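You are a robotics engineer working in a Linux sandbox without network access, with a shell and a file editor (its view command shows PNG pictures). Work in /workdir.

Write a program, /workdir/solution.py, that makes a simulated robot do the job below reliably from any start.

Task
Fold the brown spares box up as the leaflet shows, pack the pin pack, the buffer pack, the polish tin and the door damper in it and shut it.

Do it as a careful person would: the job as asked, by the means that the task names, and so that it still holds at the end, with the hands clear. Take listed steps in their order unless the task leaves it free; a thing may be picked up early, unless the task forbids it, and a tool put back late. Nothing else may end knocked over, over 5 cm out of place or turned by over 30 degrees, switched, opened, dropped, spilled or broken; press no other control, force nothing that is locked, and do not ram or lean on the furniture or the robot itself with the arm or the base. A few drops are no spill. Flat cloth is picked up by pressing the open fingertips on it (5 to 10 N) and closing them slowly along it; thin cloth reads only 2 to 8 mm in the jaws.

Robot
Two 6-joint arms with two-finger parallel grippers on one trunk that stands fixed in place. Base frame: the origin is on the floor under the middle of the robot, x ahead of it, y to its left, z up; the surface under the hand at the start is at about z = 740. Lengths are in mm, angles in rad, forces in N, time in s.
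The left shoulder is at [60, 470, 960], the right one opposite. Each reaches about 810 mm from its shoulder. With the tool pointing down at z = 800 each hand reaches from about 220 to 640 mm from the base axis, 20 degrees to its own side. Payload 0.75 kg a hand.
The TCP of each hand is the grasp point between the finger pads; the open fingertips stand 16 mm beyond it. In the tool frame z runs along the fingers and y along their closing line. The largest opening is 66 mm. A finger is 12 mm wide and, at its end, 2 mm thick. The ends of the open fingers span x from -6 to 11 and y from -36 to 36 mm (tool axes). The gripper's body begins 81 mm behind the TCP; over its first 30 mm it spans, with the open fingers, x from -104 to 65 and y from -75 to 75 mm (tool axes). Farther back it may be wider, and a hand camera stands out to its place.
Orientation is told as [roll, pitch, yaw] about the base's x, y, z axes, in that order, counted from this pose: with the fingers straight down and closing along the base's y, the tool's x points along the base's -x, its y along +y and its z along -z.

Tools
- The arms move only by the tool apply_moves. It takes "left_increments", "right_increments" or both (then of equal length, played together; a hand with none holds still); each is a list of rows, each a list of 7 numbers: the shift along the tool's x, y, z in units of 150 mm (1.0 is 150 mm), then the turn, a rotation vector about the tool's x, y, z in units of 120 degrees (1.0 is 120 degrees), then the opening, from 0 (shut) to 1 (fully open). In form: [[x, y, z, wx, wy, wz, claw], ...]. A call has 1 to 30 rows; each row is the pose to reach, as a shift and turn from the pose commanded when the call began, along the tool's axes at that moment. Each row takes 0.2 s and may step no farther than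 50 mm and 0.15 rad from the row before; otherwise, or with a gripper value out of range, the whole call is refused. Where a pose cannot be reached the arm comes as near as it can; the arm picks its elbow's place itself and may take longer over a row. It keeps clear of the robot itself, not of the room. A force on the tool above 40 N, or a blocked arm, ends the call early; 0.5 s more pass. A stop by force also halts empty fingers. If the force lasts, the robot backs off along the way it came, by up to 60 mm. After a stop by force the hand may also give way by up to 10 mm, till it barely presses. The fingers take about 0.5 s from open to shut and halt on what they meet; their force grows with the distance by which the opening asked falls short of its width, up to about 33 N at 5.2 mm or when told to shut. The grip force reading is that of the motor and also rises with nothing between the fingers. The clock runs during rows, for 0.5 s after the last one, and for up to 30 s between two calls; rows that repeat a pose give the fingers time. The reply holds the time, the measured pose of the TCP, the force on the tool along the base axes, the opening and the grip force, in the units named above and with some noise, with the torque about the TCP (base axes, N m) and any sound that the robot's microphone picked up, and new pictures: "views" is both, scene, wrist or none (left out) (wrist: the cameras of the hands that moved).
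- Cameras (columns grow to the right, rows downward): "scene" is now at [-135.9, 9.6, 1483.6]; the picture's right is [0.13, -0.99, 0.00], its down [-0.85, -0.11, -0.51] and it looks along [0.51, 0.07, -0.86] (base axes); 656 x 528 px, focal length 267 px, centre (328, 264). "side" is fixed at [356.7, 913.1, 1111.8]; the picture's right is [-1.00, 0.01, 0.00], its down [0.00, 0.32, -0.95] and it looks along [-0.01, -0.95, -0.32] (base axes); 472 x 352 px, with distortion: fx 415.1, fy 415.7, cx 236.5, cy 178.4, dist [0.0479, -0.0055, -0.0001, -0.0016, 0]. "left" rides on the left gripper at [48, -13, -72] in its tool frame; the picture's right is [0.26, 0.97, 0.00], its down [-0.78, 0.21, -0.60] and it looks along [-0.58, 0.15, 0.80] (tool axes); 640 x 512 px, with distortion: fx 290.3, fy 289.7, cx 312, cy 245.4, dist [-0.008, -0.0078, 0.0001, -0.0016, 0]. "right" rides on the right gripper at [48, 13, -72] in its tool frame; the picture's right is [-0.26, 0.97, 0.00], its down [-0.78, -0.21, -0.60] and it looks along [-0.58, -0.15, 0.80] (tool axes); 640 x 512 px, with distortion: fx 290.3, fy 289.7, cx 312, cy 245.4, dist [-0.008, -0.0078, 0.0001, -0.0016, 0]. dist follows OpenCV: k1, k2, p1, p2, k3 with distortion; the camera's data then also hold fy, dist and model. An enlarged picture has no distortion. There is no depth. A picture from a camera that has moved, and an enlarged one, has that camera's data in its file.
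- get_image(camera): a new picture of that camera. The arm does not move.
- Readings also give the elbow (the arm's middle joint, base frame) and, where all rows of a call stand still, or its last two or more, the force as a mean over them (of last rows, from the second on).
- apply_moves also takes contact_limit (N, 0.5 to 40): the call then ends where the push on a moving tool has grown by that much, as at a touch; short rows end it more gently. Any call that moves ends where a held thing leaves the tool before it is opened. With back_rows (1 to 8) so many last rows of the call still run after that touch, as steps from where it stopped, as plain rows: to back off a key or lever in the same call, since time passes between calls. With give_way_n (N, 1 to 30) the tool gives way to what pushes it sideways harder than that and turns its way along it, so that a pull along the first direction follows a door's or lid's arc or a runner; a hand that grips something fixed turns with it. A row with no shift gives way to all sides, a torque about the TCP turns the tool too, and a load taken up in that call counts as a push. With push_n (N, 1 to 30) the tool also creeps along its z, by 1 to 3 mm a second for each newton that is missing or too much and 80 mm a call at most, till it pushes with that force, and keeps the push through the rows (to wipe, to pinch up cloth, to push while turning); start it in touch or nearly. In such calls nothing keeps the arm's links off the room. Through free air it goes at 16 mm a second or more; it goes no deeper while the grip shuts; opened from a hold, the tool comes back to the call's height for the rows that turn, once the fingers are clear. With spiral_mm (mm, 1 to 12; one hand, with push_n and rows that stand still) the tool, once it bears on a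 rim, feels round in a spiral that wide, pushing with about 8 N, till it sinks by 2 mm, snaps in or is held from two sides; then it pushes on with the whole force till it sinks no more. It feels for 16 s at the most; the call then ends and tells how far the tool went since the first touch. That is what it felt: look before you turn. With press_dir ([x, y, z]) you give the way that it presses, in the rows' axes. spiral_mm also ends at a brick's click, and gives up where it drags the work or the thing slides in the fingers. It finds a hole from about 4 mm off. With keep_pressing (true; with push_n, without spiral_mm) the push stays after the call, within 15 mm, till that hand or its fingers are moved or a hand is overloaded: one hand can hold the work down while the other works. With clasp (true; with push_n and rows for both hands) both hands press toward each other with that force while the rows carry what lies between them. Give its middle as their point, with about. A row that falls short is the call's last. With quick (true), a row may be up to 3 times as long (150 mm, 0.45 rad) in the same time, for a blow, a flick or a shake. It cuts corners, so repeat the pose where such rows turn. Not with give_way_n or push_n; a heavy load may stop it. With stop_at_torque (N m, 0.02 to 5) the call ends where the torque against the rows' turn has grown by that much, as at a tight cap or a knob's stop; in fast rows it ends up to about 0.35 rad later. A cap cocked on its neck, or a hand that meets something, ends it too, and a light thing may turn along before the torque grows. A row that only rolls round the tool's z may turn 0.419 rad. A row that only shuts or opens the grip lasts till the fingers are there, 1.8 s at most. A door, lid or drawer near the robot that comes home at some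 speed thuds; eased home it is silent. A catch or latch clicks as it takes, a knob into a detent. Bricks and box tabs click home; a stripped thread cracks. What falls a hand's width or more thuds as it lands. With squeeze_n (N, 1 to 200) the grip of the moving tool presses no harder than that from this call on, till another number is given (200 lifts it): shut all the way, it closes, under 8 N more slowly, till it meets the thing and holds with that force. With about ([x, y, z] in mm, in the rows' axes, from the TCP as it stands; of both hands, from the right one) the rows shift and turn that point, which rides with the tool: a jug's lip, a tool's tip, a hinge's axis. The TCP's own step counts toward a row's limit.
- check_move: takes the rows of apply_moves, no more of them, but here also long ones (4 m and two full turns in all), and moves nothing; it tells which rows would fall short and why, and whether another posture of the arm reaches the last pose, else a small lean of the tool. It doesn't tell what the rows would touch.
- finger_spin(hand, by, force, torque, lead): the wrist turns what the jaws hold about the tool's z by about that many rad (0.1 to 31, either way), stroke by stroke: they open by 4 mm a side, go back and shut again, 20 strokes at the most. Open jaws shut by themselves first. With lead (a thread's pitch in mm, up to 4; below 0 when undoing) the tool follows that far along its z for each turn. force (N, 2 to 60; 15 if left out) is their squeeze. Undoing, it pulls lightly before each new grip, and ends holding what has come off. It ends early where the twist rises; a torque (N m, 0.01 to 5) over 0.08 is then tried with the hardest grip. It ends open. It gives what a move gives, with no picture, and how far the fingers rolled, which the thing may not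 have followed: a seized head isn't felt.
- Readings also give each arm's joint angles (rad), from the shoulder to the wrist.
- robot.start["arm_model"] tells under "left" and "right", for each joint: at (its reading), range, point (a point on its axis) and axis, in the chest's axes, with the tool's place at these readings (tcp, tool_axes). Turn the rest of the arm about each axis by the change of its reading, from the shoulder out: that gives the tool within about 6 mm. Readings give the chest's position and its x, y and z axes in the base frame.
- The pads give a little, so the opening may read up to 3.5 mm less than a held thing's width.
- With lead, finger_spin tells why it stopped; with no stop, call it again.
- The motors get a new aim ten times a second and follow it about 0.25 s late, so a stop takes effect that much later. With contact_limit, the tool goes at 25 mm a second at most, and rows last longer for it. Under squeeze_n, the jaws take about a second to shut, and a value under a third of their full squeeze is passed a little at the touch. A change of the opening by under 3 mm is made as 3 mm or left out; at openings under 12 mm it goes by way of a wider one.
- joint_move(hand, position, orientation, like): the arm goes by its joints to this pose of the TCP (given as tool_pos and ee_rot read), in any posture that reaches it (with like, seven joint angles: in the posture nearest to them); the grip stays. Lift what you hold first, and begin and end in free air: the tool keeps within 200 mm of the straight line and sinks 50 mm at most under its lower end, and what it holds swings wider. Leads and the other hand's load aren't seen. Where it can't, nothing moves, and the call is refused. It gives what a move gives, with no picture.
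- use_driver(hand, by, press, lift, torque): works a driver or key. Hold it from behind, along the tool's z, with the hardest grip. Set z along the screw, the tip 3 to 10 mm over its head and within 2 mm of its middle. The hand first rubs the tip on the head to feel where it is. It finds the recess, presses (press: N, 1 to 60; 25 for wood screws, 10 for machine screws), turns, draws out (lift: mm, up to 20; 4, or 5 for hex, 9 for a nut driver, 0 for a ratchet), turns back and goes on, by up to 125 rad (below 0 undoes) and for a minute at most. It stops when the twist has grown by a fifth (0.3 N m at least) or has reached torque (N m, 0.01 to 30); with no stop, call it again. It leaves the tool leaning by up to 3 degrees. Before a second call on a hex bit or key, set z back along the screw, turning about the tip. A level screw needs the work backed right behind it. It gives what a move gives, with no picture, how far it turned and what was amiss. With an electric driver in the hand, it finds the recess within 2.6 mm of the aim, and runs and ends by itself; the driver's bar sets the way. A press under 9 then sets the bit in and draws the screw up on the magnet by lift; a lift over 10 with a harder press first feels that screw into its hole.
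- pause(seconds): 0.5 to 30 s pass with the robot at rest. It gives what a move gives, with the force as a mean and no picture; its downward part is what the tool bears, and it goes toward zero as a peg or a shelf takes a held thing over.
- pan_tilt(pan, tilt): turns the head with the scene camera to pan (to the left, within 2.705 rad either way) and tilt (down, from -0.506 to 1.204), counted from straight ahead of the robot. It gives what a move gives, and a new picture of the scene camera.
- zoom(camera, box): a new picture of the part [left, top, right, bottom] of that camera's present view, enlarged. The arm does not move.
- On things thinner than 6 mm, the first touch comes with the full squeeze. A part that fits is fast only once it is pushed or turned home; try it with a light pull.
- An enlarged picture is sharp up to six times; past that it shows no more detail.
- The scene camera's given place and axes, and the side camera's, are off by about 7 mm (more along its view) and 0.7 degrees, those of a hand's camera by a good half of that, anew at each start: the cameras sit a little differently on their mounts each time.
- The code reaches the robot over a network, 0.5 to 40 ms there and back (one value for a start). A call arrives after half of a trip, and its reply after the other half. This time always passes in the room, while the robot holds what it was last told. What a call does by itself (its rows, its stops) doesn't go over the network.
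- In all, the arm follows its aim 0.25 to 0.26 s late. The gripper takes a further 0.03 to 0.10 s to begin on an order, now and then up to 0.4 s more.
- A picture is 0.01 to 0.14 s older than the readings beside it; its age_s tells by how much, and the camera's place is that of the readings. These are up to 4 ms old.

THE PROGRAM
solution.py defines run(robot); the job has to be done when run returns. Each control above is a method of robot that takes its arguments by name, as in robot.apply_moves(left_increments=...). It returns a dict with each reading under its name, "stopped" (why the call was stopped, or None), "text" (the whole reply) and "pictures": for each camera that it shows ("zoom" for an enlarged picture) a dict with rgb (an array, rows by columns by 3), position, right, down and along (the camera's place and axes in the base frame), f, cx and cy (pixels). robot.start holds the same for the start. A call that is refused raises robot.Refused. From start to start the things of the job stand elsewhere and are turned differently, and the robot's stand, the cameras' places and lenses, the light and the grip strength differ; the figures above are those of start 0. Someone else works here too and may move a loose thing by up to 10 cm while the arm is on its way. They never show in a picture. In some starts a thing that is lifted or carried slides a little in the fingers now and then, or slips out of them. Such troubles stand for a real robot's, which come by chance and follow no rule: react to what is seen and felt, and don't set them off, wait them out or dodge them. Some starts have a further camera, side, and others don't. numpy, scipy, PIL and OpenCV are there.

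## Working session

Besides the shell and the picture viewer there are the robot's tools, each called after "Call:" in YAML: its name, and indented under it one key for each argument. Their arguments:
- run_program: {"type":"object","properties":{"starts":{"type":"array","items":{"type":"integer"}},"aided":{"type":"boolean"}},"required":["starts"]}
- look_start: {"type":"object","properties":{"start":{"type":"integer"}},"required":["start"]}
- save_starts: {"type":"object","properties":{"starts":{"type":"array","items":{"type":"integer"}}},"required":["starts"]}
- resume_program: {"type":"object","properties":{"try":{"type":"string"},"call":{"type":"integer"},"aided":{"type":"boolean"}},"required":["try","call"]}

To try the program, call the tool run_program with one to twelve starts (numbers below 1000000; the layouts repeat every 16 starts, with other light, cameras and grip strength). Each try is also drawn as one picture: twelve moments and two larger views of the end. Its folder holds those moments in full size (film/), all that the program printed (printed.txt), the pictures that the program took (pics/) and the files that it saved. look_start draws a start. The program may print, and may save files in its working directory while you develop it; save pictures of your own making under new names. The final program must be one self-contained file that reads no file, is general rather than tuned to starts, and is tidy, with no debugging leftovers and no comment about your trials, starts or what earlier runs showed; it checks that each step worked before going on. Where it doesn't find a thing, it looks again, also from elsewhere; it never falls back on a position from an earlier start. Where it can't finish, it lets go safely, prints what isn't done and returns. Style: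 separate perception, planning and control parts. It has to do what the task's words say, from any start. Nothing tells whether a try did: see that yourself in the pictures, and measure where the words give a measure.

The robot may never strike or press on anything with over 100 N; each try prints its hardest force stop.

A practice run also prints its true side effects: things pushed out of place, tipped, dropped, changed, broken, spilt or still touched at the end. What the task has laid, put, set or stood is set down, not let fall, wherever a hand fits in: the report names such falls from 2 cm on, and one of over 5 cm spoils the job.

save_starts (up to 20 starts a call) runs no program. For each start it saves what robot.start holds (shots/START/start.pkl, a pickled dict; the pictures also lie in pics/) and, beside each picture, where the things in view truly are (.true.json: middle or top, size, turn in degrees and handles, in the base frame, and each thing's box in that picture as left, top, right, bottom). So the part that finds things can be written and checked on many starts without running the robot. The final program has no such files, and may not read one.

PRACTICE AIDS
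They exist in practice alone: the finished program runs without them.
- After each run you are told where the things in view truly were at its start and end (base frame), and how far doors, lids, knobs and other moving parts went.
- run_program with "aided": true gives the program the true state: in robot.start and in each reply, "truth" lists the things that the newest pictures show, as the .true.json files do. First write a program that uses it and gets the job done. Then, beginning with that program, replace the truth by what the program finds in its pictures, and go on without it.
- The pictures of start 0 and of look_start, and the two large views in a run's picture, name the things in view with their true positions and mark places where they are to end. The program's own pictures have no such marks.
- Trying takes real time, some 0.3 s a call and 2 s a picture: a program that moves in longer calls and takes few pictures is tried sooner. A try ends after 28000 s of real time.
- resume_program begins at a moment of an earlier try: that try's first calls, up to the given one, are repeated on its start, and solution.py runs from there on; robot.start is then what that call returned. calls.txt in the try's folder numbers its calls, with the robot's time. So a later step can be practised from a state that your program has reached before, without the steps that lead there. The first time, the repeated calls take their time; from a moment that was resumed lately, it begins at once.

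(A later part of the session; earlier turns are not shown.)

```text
truly, parts that move: brown spares box right front ear turns from 90 (shut) to 0 (open) degrees: -0 at the start, -67.7 to 144.9 on the way, 89.6 at the end; brown spares box front wall turns from 90 (shut) to 0 (open) degrees: -0 at the start, -0 to 90.5 on the way, 89.5 at the end; brown spares box wall top turns from 90 (shut) to 0 (open) degrees: -0 at the start, -0.1 to 98.3 on the way, 84.2 at the end; brown spares box inner wall turns from 90 (shut) to 0 (open) degrees: -0 at the start, -1.2 to 109.3 on the way, 94.9 at the end; brown spares box right side turns from 90 (shut) to 0 (open) degrees: 0 at the start, 0 to 157.6 on the way, 90 at the end; brown spares box left front ear turns from 90 (shut) to 0 (open) degrees: -0 at the start, -64.3 to 144 on the way, 89.6 at the end; brown spares box right back ear turns from 90 (shut) to 0 (open) degrees: 0 at the start, -67.7 to 157.9 on the way, 89.5 at the end; brown spares box left side turns from 90 (shut) to 0 (open) degrees: 0 at the start, 0 to 156.7 on the way, 90.2 at the end
END call 927 t 1629

start 206: the program ran to its end; ended at 1343 s after 833 calls; force stops 0; side effects: none; picture: runs/081_start206/film.png
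truly, at the start (base frame, mm): brown spares box middle [274.0, -219.0, 741.0], turned 171.0 degrees; pin pack middle [258.0, 187.0, 750.0], turned 56.0 degrees; brown spares box inside top [273.0, -221.0, 743.0], turned 171.0 degrees; buffer pack middle [333.0, 53.0, 749.0], turned 57.0 degrees; polish tin middle [379.0, 201.0, 749.0], turned -129.0 degrees; door damper middle [465.0, 9.0, 748.0], turned 137.0 degrees; brown spares box left side middle [394.0, -239.0, 741.0], turned to 0.0 degrees (shut 90.0, open 0.0); brown spares box left front ear middle [411.0, -132.0, 741.0], turned to -0.0 degrees (shut 90.0, open 0.0); brown spares box front wall middle [290.0, -113.0, 741.0], turned to -0.0 degrees (shut 90.0, open 0.0); brown spares box wall top middle [295.0, -85.0, 741.0], turned to -0.0 degrees (shut 90.0, open 0.0); brown spares box left back ear middle [377.0, -344.0, 741.0], turned to 0.0 degrees (shut 90.0, open 0.0); brown spares box inner wall middle [299.0, -57.0, 741.0], turned to -0.0 degrees (shut 90.0, open 0.0); brown spares box back wall middle [257.0, -325.0, 741.0], turned to -0.0 degrees (shut 90.0, open 0.0); brown spares box right side middle [153.0, -200.0, 741.0], turned to 0.0 degrees (shut 90.0, open 0.0); brown spares box right front ear middle [170.0, -94.0, 741.0], turned to -0.0 degrees (shut 90.0, open 0.0); leaflet middle [685.0, -143.0, 873.0], turned -76.0 degrees
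truly, at the end (base frame, mm): brown spares box middle [380.0, 51.0, 741.0], turned -180.0 degrees; pin pack middle [417.0, 69.0, 753.0], turned 90.0 degrees; brown spares box inside top [380.0, 49.0, 743.0], turned -180.0 degrees; buffer pack middle [341.0, 75.0, 752.0], turned 91.0 degrees; polish tin middle [418.0, 6.0, 752.0], turned -174.0 degrees; door damper middle [339.0, 13.0, 751.0], turned 179.0 degrees; brown spares box wall top middle [379.0, 130.0, 793.0], turned to 81.4 degrees (shut 90.0, open 0.0); brown spares box right front ear middle [312.0, 129.0, 767.0], turned to 89.6 degrees (shut 90.0, open 0.0); brown spares box front wall middle [379.0, 133.0, 767.0], turned to 89.5 degrees (shut 90.0, open 0.0); brown spares box inner wall middle [379.0, 126.0, 768.0], turned to 97.7 degrees (shut 90.0, open 0.0); brown spares box lid flap middle [379.0, 121.0, 767.0], turned to 86.0 degrees (shut 90.0, open 0.0); brown spares box left front ear middle [447.0, 130.0, 767.0], turned to 89.6 degrees (shut 90.0, open 0.0)
truly, parts that move: brown spares box left side turns from 90 (shut) to 0 (open) degrees: 0 at the start, 0 to 156.2 on the way, 89.9 at the end; brown spares box left front ear turns from 90 (shut) to 0 (open) degrees: -0 at the start, -62.7 to 146.5 on the way, 89.6 at the end; brown spares box front wall turns from 90 (shut) to 0 (open) degrees: -0 at the start, -0 to 90.5 on the way, 89.5 at the end; brown spares box wall top turns from 90 (shut) to 0 (open) degrees: -0 at the start, -0.1 to 98 on the way, 81.4 at the end; brown spares box left back ear turns from 90 (shut) to 0 (open) degrees: 0 at the start, -62.7 to 156.9 on the way, 89.6 at the end; brown spares box inner wall turns from 90 (shut) to 0 (open) degrees: -0 at the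 start, -1.5 to 109.4 on the way, 97.7 at the end; brown spares box back wall turns from 90 (shut) to 0 (open) degrees: -0 at the start, -0.4 to 90.6 on the way, 87.7 at the end; brown spares box right side turns from 90 (shut) to 0 (open) degrees: 0 at the start, 0 to 157.8 on the way, 90 at the end
END call 833 t 1343

start 207: the program ran to its end; ended at 1293 s after 789 calls; force stops 0; side effects: none; picture: runs/081_start207/film.png
truly, at the start (base frame, mm): brown spares box middle [400.0, -226.0, 741.0], turned -175.0 degrees; pin pack middle [499.0, 120.0, 750.0], turned -170.0 degrees; brown spares box inside top [400.0, -228.0, 743.0], turned -175.0 degrees; buffer pack middle [404.0, 95.0, 749.0], turned 66.0 degrees; polish tin middle [538.0, 20.0, 749.0], turned 140.0 degrees; door damper middle [277.0, 32.0, 748.0], turned -40.0 degrees; brown spares box front wall middle [391.0, -120.0, 741.0], turned to -0.0 degrees (shut 90.0, open 0.0); brown spares box wall top middle [388.0, -91.0, 741.0], turned to -0.0 degrees (shut 90.0, open 0.0); brown spares box right side middle [278.0, -237.0, 741.0], turned to 0.0 degrees (shut 90.0, open 0.0); brown spares box right front ear middle [269.0, -130.0, 741.0], turned to -0.0 degrees (shut 90.0, open 0.0); brown spares box inner wall middle [386.0, -63.0, 741.0], turned to -0.0 degrees (shut 90.0, open 0.0); brown spares box left side middle [521.0, -216.0, 741.0], turned to 0.0 degrees (shut 90.0, open 0.0); brown spares box back wall middle [409.0, -333.0, 741.0], turned to -0.0 degrees (shut 90.0, open 0.0); brown spares box left front ear middle [512.0, -109.0, 741.0], turned to -0.0 degrees (shut 90.0, open 0.0); brown spares box right back ear middle [287.0, -343.0, 741.0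], turned to 0.0 degrees (shut 90.0, open 0.0); brown spares box left back ear middle [530.0, -323.0, 741.0], turned to 0.0 degrees (shut 90.0, open 0.0)
truly, at the end (base frame, mm): brown spares box middle [382.0, 51.0, 741.0], turned 179.0 degrees; pin pack middle [419.0, 73.0, 753.0], turned 89.0 degrees; brown spares box inside top [382.0, 49.0, 743.0], turned 179.0 degrees; buffer pack middle [345.0, 77.0, 752.0], turned 90.0 degrees; polish tin middle [422.0, 9.0, 752.0], turned 98.0 degrees; door damper middle [355.0, 11.0, 751.0], turned -1.0 degrees; brown spares box wall top middle [383.0, 129.0, 793.0], turned to 83.1 degrees (shut 90.0, open 0.0); brown spares box right front ear middle [316.0, 130.0, 767.0], turned to 89.6 degrees (shut 90.0, open 0.0); brown spares box front wall middle [383.0, 133.0, 767.0], turned to 89.5 degrees (shut 90.0, open 0.0); brown spares box inner wall middle [383.0, 126.0, 768.0], turned to 96.0 degrees (shut 90.0, open 0.0); leaflet middle [691.0, -297.0, 873.0], turned -85.0 degrees; brown spares box lid flap middle [383.0, 121.0, 766.0], turned to 85.6 degrees (shut 90.0, open 0.0); brown spares box left front ear middle [450.0, 128.0, 767.0], turned to 89.6 degrees (shut 90.0, open 0.0)
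truly, parts that move: brown spares box front wall turns from 90 (shut) to 0 (open) degrees: -0 at the start, -0 to 90.5 on the way, 89.5 at the end; brown spares box wall top turns from 90 (shut) to 0 (open) degrees: -0 at the start, -0.1 to 97.7 on the way, 83.1 at the end; brown spares box right side turns from 90 (shut) to 0 (open) degrees: 0 at the start, 0 to 158 on the way, 90 at the end; brown spares box right front ear turns from 90 (shut) to 0 (open) degrees: -0 at the start, -69.2 to 148.1 on the way, 89.6 at the end; brown spares box inner wall turns from 90 (shut) to 0 (open) degrees: -0 at the start, -1.6 to 109.3 on the way, 96 at the end; brown spares box left side turns from 90 (shut) to 0 (open) degrees: 0 at the start, 0 to 158.5 on the way, 90 at the end; brown spares box back wall turns from 90 (shut) to 0 (open) degrees: -0 at the start, -0.4 to 90.6 on the way, 87.7 at the end; brown spares box left front ear turns from 90 (shut) to 0 (open) degrees: -0 at the start, -70.5 to 147 on the way, 89.6 at the end
   #104 TROUBLE stopped in row 10 (left hand): the held thing left the tool; the commanded pose is now the @ convey:1602 _crease:2200
   #123 inspect pin pack [460.2 183.6 750. ] L [-1.   0.3  0. ] T [0. 0. 1.] flat | truth None None None
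END call 789 t 1293

start 208: the program ran to its end; ended at 1311 s after 738 calls; force stops 0; side effects: none; picture: runs/081_start208/film.png
truly, at the start (base frame, mm): brown spares box middle [424.0, -42.0, 741.0], turned -151.0 degrees; pin pack middle [620.0, 323.0, 750.0], turned -163.0 degrees; brown spares box inside top [425.0, -44.0, 743.0], turned -151.0 degrees; buffer pack middle [471.0, 300.0, 749.0], turned -161.0 degrees; polish tin middle [359.0, 349.0, 749.0], turned -180.0 degrees; door damper middle [298.0, 216.0, 748.0], turned -108.0 degrees; brown spares box right front ear middle [265.0, -7.0, 741.0], turned to -0.0 degrees (shut 90.0, open 0.0); brown spares box right side middle [317.0, -101.0, 741.0], turned to 0.0 degrees (shut 90.0, open 0.0); brown spares box front wall middle [373.0, 52.0, 741.0], turned to -0.0 degrees (shut 90.0, open 0.0); brown spares box wall top middle [359.0, 77.0, 741.0], turned to -0.0 degrees (shut 90.0, open 0.0); brown spares box inner wall middle [345.0, 102.0, 741.0], turned to -0.0 degrees (shut 90.0, open 0.0); brown spares box right back ear middle [368.0, -195.0, 741.0], turned to 0.0 degrees (shut 90.0, open 0.0); brown spares box left front ear middle [480.0, 111.0, 741.0], turned to -0.0 degrees (shut 90.0, open 0.0); brown spares box back wall middle [476.0, -136.0, 741.0], turned to -0.0 degrees (shut 90.0, open 0.0); brown spares box left side middle [531.0, 16.0, 741.0], turned to 0.0 degrees (shut 90.0, open 0.0); brown spares box left back ear middle [582.0, -77.0, 741.0], turned to 0.0 degrees (shut 90.0, open 0.0)
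truly, at the end (base frame, mm): brown spares box middle [382.0, 51.0, 741.0], turned -179.0 degrees; pin pack middle [420.0, 70.0, 753.0], turned -90.0 degrees; brown spares box inside top [382.0, 49.0, 743.0], turned -179.0 degrees; buffer pack middle [345.0, 72.0, 752.0], turned -89.0 degrees; polish tin middle [421.0, 10.0, 752.0], turned 104.0 degrees; door damper middle [343.0, 13.0, 751.0], turned -179.0 degrees; brown spares box wall top middle [381.0, 129.0, 793.0], turned to 81.5 degrees (shut 90.0, open 0.0); brown spares box front wall middle [381.0, 133.0, 767.0], turned to 89.5 degrees (shut 90.0, open 0.0); brown spares box right front ear middle [314.0, 128.0, 767.0], turned to 89.6 degrees (shut 90.0, open 0.0); brown spares box inner wall middle [382.0, 125.0, 768.0], turned to 97.6 degrees (shut 90.0, open 0.0); brown spares box lid flap middle [382.0, 121.0, 765.0], turned to 85.3 degrees (shut 90.0, open 0.0); brown spares box left front ear middle [449.0, 130.0, 767.0], turned to 89.6 degrees (shut 90.0, open 0.0)
truly, parts that move: brown spares box right front ear turns from 90 (shut) to 0 (open) degrees: -0 at the start, -62.7 to 152.8 on the way, 89.6 at the end; brown spares box right side turns from 90 (shut) to 0 (open) degrees: 0 at the start, 0 to 156 on the way, 90 at the end; brown spares box front wall turns from 90 (shut) to 0 (open) degrees: -0 at the start, -0 to 90.5 on the way, 89.5 at the end; brown spares box wall top turns from 90 (shut) to 0 (open) degrees: -0 at the start, -0.1 to 97.7 on the way, 81.5 at the end; brown spares box inner wall turns from 90 (shut) to 0 (open) degrees: -0 at the start, -1.5 to 108.3 on the way, 97.6 at the end; brown spares box right back ear turns from 90 (shut) to 0 (open) degrees: 0 at the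 start, -62.6 to 155.5 on the way, 89.6 at the end; brown spares box left front ear turns from 90 (shut) to 0 (open) degrees: -0 at the start, -71.1 to 145.9 on the way, 89.6 at the end; brown spares box back wall turns from 90 (shut) to 0 (open) degrees: -0 at the start, -0.5 to 90.5 on the way, 87.7 at the end
END call 738 t 1311

start 209: the program ran to its end; ended at 460 s after 244 calls; force stops 0; side effects: none; picture: runs/081_start209/film.png
truly, at the start (base frame, mm): brown spares box middle [428.0, -180.0, 741.0], turned 144.0 degrees; pin pack middle [264.0, 53.0, 750.0], turned 93.0 degrees; brown spares box inside top [427.0, -182.0, 743.0], turned 144.0 degrees; buffer pack middle [455.0, 206.0, 749.0], turned -80.0 degrees; polish tin middle [558.0, 123.0, 749.0], turned 39.0 degrees; door damper middle [317.0, 166.0, 748.0], turned -116.0 degrees; brown spares box right side middle [330.0, -108.0, 741.0], turned to 0.0 degrees (shut 90.0, open 0.0); brown spares box back wall middle [365.0, -267.0, 741.0], turned to -0.0 degrees (shut 90.0, open 0.0); brown spares box right back ear middle [267.0, -195.0, 741.0], turned to 0.0 degrees (shut 90.0, open 0.0); brown spares box front wall middle [492.0, -94.0, 741.0], turned to -0.0 degrees (shut 90.0, open 0.0); brown spares box right front ear middle [393.0, -22.0, 741.0], turned to -0.0 degrees (shut 90.0, open 0.0); brown spares box wall top middle [509.0, -70.0, 741.0], turned to -0.0 degrees (shut 90.0, open 0.0); brown spares box left side middle [527.0, -252.0, 741.0], turned to 0.0 degrees (shut 90.0, open 0.0); brown spares box left back ear middle [464.0, -339.0, 741.0], turned to 0.0 degrees (shut 90.0, open 0.0); brown spares box lid middle [305.0, -350.0, 741.0],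 turned to 0.0 degrees (shut 90.0, open 0.0); brown spares box inner wall middle [525.0, -48.0, 741.0], turned to -0.0 degrees (shut 90.0, open 0.0)
truly, at the end (base frame, mm): brown spares box middle [428.0, -180.0, 741.0], turned 144.0 degrees; pin pack middle [264.0, 53.0, 750.0], turned 93.0 degrees; brown spares box inside top [427.0, -182.0, 743.0], turned 144.0 degrees; buffer pack middle [455.0, 206.0, 749.0], turned -80.0 degrees; polish tin middle [558.0, 123.0, 749.0], turned 39.0 degrees; door damper middle [317.0, 166.0, 748.0], turned -116.0 degrees; brown spares box left lid wing middle [393.0, -418.0, 741.0], turned to 0.0 degrees (shut 90.0, open 0.0); brown spares box lid flap middle [248.0, -428.0, 741.0], turned to 0.0 degrees (shut 90.0, open 0.0); brown spares box lid middle [305.0, -350.0, 741.0], turned to 0.0 degrees (shut 90.0, open 0.0); brown spares box left back ear middle [464.0, -339.0, 741.0], turned to 0.0 degrees (shut 90.0, open 0.0); brown spares box back wall middle [365.0, -267.0, 741.0], turned to -0.0 degrees (shut 90.0, open 0.0); brown spares box right lid wing middle [213.0, -286.0, 741.0], turned to 0.0 degrees (shut 90.0, open 0.0); brown spares box right back ear middle [267.0, -195.0, 741.0], turned to 0.0 degrees (shut 90.0, open 0.0); brown spares box left side middle [527.0, -252.0, 741.0], turned to 0.0 degrees (shut 90.0, open 0.0)
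truly, parts that move: brown spares box right side turns from 90 (shut) to 0 (open) degrees: 0 at the start, 0 to 0 on the way, 0 at the end; brown spares box back wall turns from 90 (shut) to 0 (open) degrees: -0 at the start, -0 to -0 on the way, -0 at the end; brown spares box right back ear turns from 90 (shut) to 0 (open) degrees: 0 at the start, 0 to 0 on the way, 0 at the end; brown spares box front wall turns from 90 (shut) to 0 (open) degrees: -0 at the start, -0 to -0 on the way, -0 at the end; brown spares box right front ear turns from 90 (shut) to 0 (open) degrees: -0 at the start, -0 to -0 on the way, -0 at the end; brown spares box wall top turns from 90 (shut) to 0 (open) degrees: -0 at the start, -0 to -0 on the way, -0 at the end; brown spares box left side turns from 90 (shut) to 0 (open) degrees: 0 at the start, 0 to 0 on the way, 0 at the end; brown spares box left back ear turns from 90 (shut) to 0 (open) degrees: 0 at the start, 0 to 0 on the way, 0 at the end
   #62 TROUBLE the head's camera does not make out the blank @ take_bearings:1442 register:651
   #122 TROUBLE the head's camera does not make out the blank @ take_bearings:1442 register:651
   #182 TROUBLE the head's camera does not make out the blank @ take_bearings:1442 register:651
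   #242 TROUBLE the head's camera does not make out the blank @ take_bearings:1442 register:651
FAILED 0 the head's camera does not make out the blank

start 210: the program ran to its end; ended at 840 s after 471 calls; force stops 0; side effects: none; picture: runs/081_start210/film.png
truly, at the start (base frame, mm): brown spares box middle [350.0, -142.0, 741.0], turned 154.0 degrees; pin pack middle [330.0, 299.0, 750.0], turned -95.0 degrees; brown spares box inside top [349.0, -143.0, 743.0], turned 154.0 degrees; buffer pack middle [385.0, 211.0, 749.0], turned 172.0 degrees; polish tin middle [567.0, 201.0, 749.0], turned -142.0 degrees; door damper middle [501.0, 111.0, 748.0], turned -82.0 degrees; brown spares box right side middle [240.0, -88.0, 741.0], turned to 0.0 degrees (shut 90.0, open 0.0); brown spares box right front ear middle [288.0, 9.0, 741.0], turned to -0.0 degrees (shut 90.0, open 0.0); brown spares box front wall middle [397.0, -45.0, 741.0], turned to -0.0 degrees (shut 90.0, open 0.0); brown spares box wall top middle [410.0, -19.0, 741.0], turned to -0.0 degrees (shut 90.0, open 0.0); brown spares box inner wall middle [422.0, 6.0, 741.0], turned to -0.0 degrees (shut 90.0, open 0.0); brown spares box right back ear middle [193.0, -184.0, 741.0], turned to 0.0 degrees (shut 90.0, open 0.0); brown spares box back wall middle [302.0, -238.0, 741.0], turned to -0.0 degrees (shut 90.0, open 0.0); brown spares box left side middle [459.0, -196.0, 741.0], turned to 0.0 degrees (shut 90.0, open 0.0); brown spares box left front ear middle [507.0, -99.0, 741.0], turned to -0.0 degrees (shut 90.0, open 0.0); brown spares box right lid wing middle [155.0, -283.0, 741.0], turned to 0.0 degrees (shut 90.0, open 0.0)
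truly, at the end (base frame, mm): brown spares box middle [404.0, -66.0, 742.0], turned 176.0 degrees; pin pack middle [330.0, 299.0, 750.0], turned -95.0 degrees; brown spares box inside top [404.0, -68.0, 743.0], turned 176.0 degrees; buffer pack middle [385.0, 211.0, 749.0], turned 172.0 degrees; polish tin middle [567.0, 201.0, 749.0], turned -142.0 degrees; door damper middle [489.0, 243.0, 748.0], turned -28.0 degrees; brown spares box lid flap middle [384.0, -372.0, 742.0], turned to 0.0 degrees (shut 90.0, open 0.0); brown spares box lid middle [390.0, -275.0, 741.0], turned to -0.0 degrees (shut 90.0, open 0.0); brown spares box right lid wing middle [279.0, -271.0, 742.0], turned to 0.1 degrees (shut 90.0, open 0.0); brown spares box left lid wing middle [501.0, -285.0, 742.0], turned to 0.1 degrees (shut 90.0, open 0.0); brown spares box back wall middle [397.0, -173.0, 742.0], turned to -0.0 degrees (shut 90.0, open 0.0); brown spares box right back ear middle [331.0, -139.0, 767.0], turned to 92.2 degrees (shut 90.0, open 0.0); brown spares box left back ear middle [467.0, -148.0, 767.0], turned to 91.2 degrees (shut 90.0, open 0.0)
truly, parts that move: brown spares box right side turns from 90 (shut) to 0 (open) degrees: 0 at the start, 0 to 158.2 on the way, 89.8 at the end; brown spares box right front ear turns from 90 (shut) to 0 (open) degrees: -0 at the start, -69.9 to 150.3 on the way, 89.6 at the end; brown spares box front wall turns from 90 (shut) to 0 (open) degrees: -0 at the start, -0 to 90.5 on the way, 89.8 at the end; brown spares box wall top turns from 90 (shut) to 0 (open) degrees: -0 at the start, -0.1 to 97.8 on the way, 69.7 at the end; brown spares box inner wall turns from 90 (shut) to 0 (open) degrees: -0 at the start, -1.5 to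 110 on the way, 108.5 at the end; brown spares box right back ear turns from 90 (shut) to 0 (open) degrees: 0 at the start, -69.9 to 158.6 on the way, 92.2 at the end; brown spares box back wall turns from 90 (shut) to 0 (open) degrees: -0 at the start, -0.5 to 1.7 on the way, -0 at the end; brown spares box left side turns from 90 (shut) to 0 (open) degrees: 0 at the start, 0 to 150.9 on the way, 89.5 at the end
   #360 TROUBLE the inner wall does not close @ roll_front_wall:1805 roll_inner_wall:1847
   #380 TROUBLE stopped in row 3 (left hand): the held thing left the tool; the commanded pose is now the  @ roll_front_wall:1805 roll_inner_wall:1839 _crease:2200
   #413 TROUBLE stopped in row 3 (left hand): the held thing left the tool; the commanded pose is now the  @ roll_front_wall:1805 roll_inner_wall:1839 _crease:2200
   #466 TROUBLE the inner wall does not close @ roll_front_wall:1805 roll_inner_wall:1847
FAILED 3 the inner wall does not close

start 211: the program ran to its end; ended at 1286 s after 760 calls; force stops 0; side effects: none; picture: runs/081_start211/film.png
truly, at the start (base frame, mm): brown spares box middle [438.0, -248.0, 741.0], turned 162.0 degrees; pin pack middle [305.0, 23.0, 750.0], turned 34.0 degrees; brown spares box inside top [437.0, -249.0, 743.0], turned 162.0 degrees; buffer pack middle [573.0, 131.0, 749.0], turned -164.0 degrees; polish tin middle [444.0, 21.0, 749.0], turned 174.0 degrees; door damper middle [626.0, -145.0, 748.0], turned -61.0 degrees; brown spares box right side middle [322.0, -209.0, 741.0], turned to 0.0 degrees (shut 90.0, open 0.0); brown spares box right front ear middle [356.0, -107.0, 741.0], turned to -0.0 degrees (shut 90.0, open 0.0); brown spares box right back ear middle [289.0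, -311.0, 741.0], turned to 0.0 degrees (shut 90.0, open 0.0); brown spares box front wall middle [472.0, -146.0, 741.0], turned to -0.0 degrees (shut 90.0, open 0.0); brown spares box wall top middle [481.0, -119.0, 741.0], turned to -0.0 degrees (shut 90.0, open 0.0); brown spares box back wall middle [404.0, -350.0, 741.0], turned to -0.0 degrees (shut 90.0, open 0.0); brown spares box inner wall middle [490.0, -92.0, 741.0], turned to -0.0 degrees (shut 90.0, open 0.0); brown spares box right lid wing middle [265.0, -414.0, 741.0], turned to 0.0 degrees (shut 90.0, open 0.0); brown spares box left side middle [554.0, -286.0, 741.0], turned to 0.0 degrees (shut 90.0, open 0.0); brown spares box lid middle [372.0, -446.0, 741.0], turned to 0.0 degrees (shut 90.0, open 0.0)
truly, at the end (base frame, mm): brown spares box middle [386.0, 48.0, 741.0], turned -179.0 degrees; pin pack middle [425.0, 71.0, 753.0], turned 90.0 degrees; brown spares box inside top [386.0, 47.0, 743.0], turned -179.0 degrees; buffer pack middle [351.0, 70.0, 752.0], turned -90.0 degrees; polish tin middle [430.0, 5.0, 752.0], turned -81.0 degrees; door damper middle [349.0, 11.0, 751.0], turned -178.0 degrees; brown spares box wall top middle [385.0, 127.0, 793.0], turned to 83.3 degrees (shut 90.0, open 0.0); brown spares box front wall middle [385.0, 130.0, 767.0], turned to 89.5 degrees (shut 90.0, open 0.0); brown spares box right front ear middle [318.0, 126.0, 767.0], turned to 89.6 degrees (shut 90.0, open 0.0); brown spares box inner wall middle [385.0, 123.0, 768.0], turned to 95.8 degrees (shut 90.0, open 0.0); brown spares box lid flap middle [385.0, 118.0, 765.0], turned to 85.0 degrees (shut 90.0, open 0.0); brown spares box left front ear middle [453.0, 127.0, 767.0], turned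 to 89.6 degrees (shut 90.0, open 0.0)
truly, parts that move: brown spares box right side turns from 90 (shut) to 0 (open) degrees: 0 at the start, 0 to 155.8 on the way, 90 at the end; brown spares box right front ear turns from 90 (shut) to 0 (open) degrees: -0 at the start, -61.8 to 149.7 on the way, 89.6 at the end; brown spares box right back ear turns from 90 (shut) to 0 (open) degrees: 0 at the start, -61.8 to 160 on the way, 89.5 at the end; brown spares box front wall turns from 90 (shut) to 0 (open) degrees: -0 at the start, -0 to 90.5 on the way, 89.5 at the end; brown spares box wall top turns from 90 (shut) to 0 (open) degrees: -0 at the start, -0.1 to 98.2 on the way, 83.3 at the end; brown spares box back wall turns from 90 (shut) to 0 (open) degrees: -0 at the start, -0.1 to 90.5 on the way, 87.7 at the end; brown spares box inner wall turns from 90 (shut) to 0 (open) degrees: -0 at the start, -1.5 to 109.6 on the way, 95.8 at the end; brown spares box right lid wing turns from 90 (shut) to 0 (open) degrees: 0 at the start, 0 to 172 on the way, 101.7 at the end
END call 760 t 1286
```

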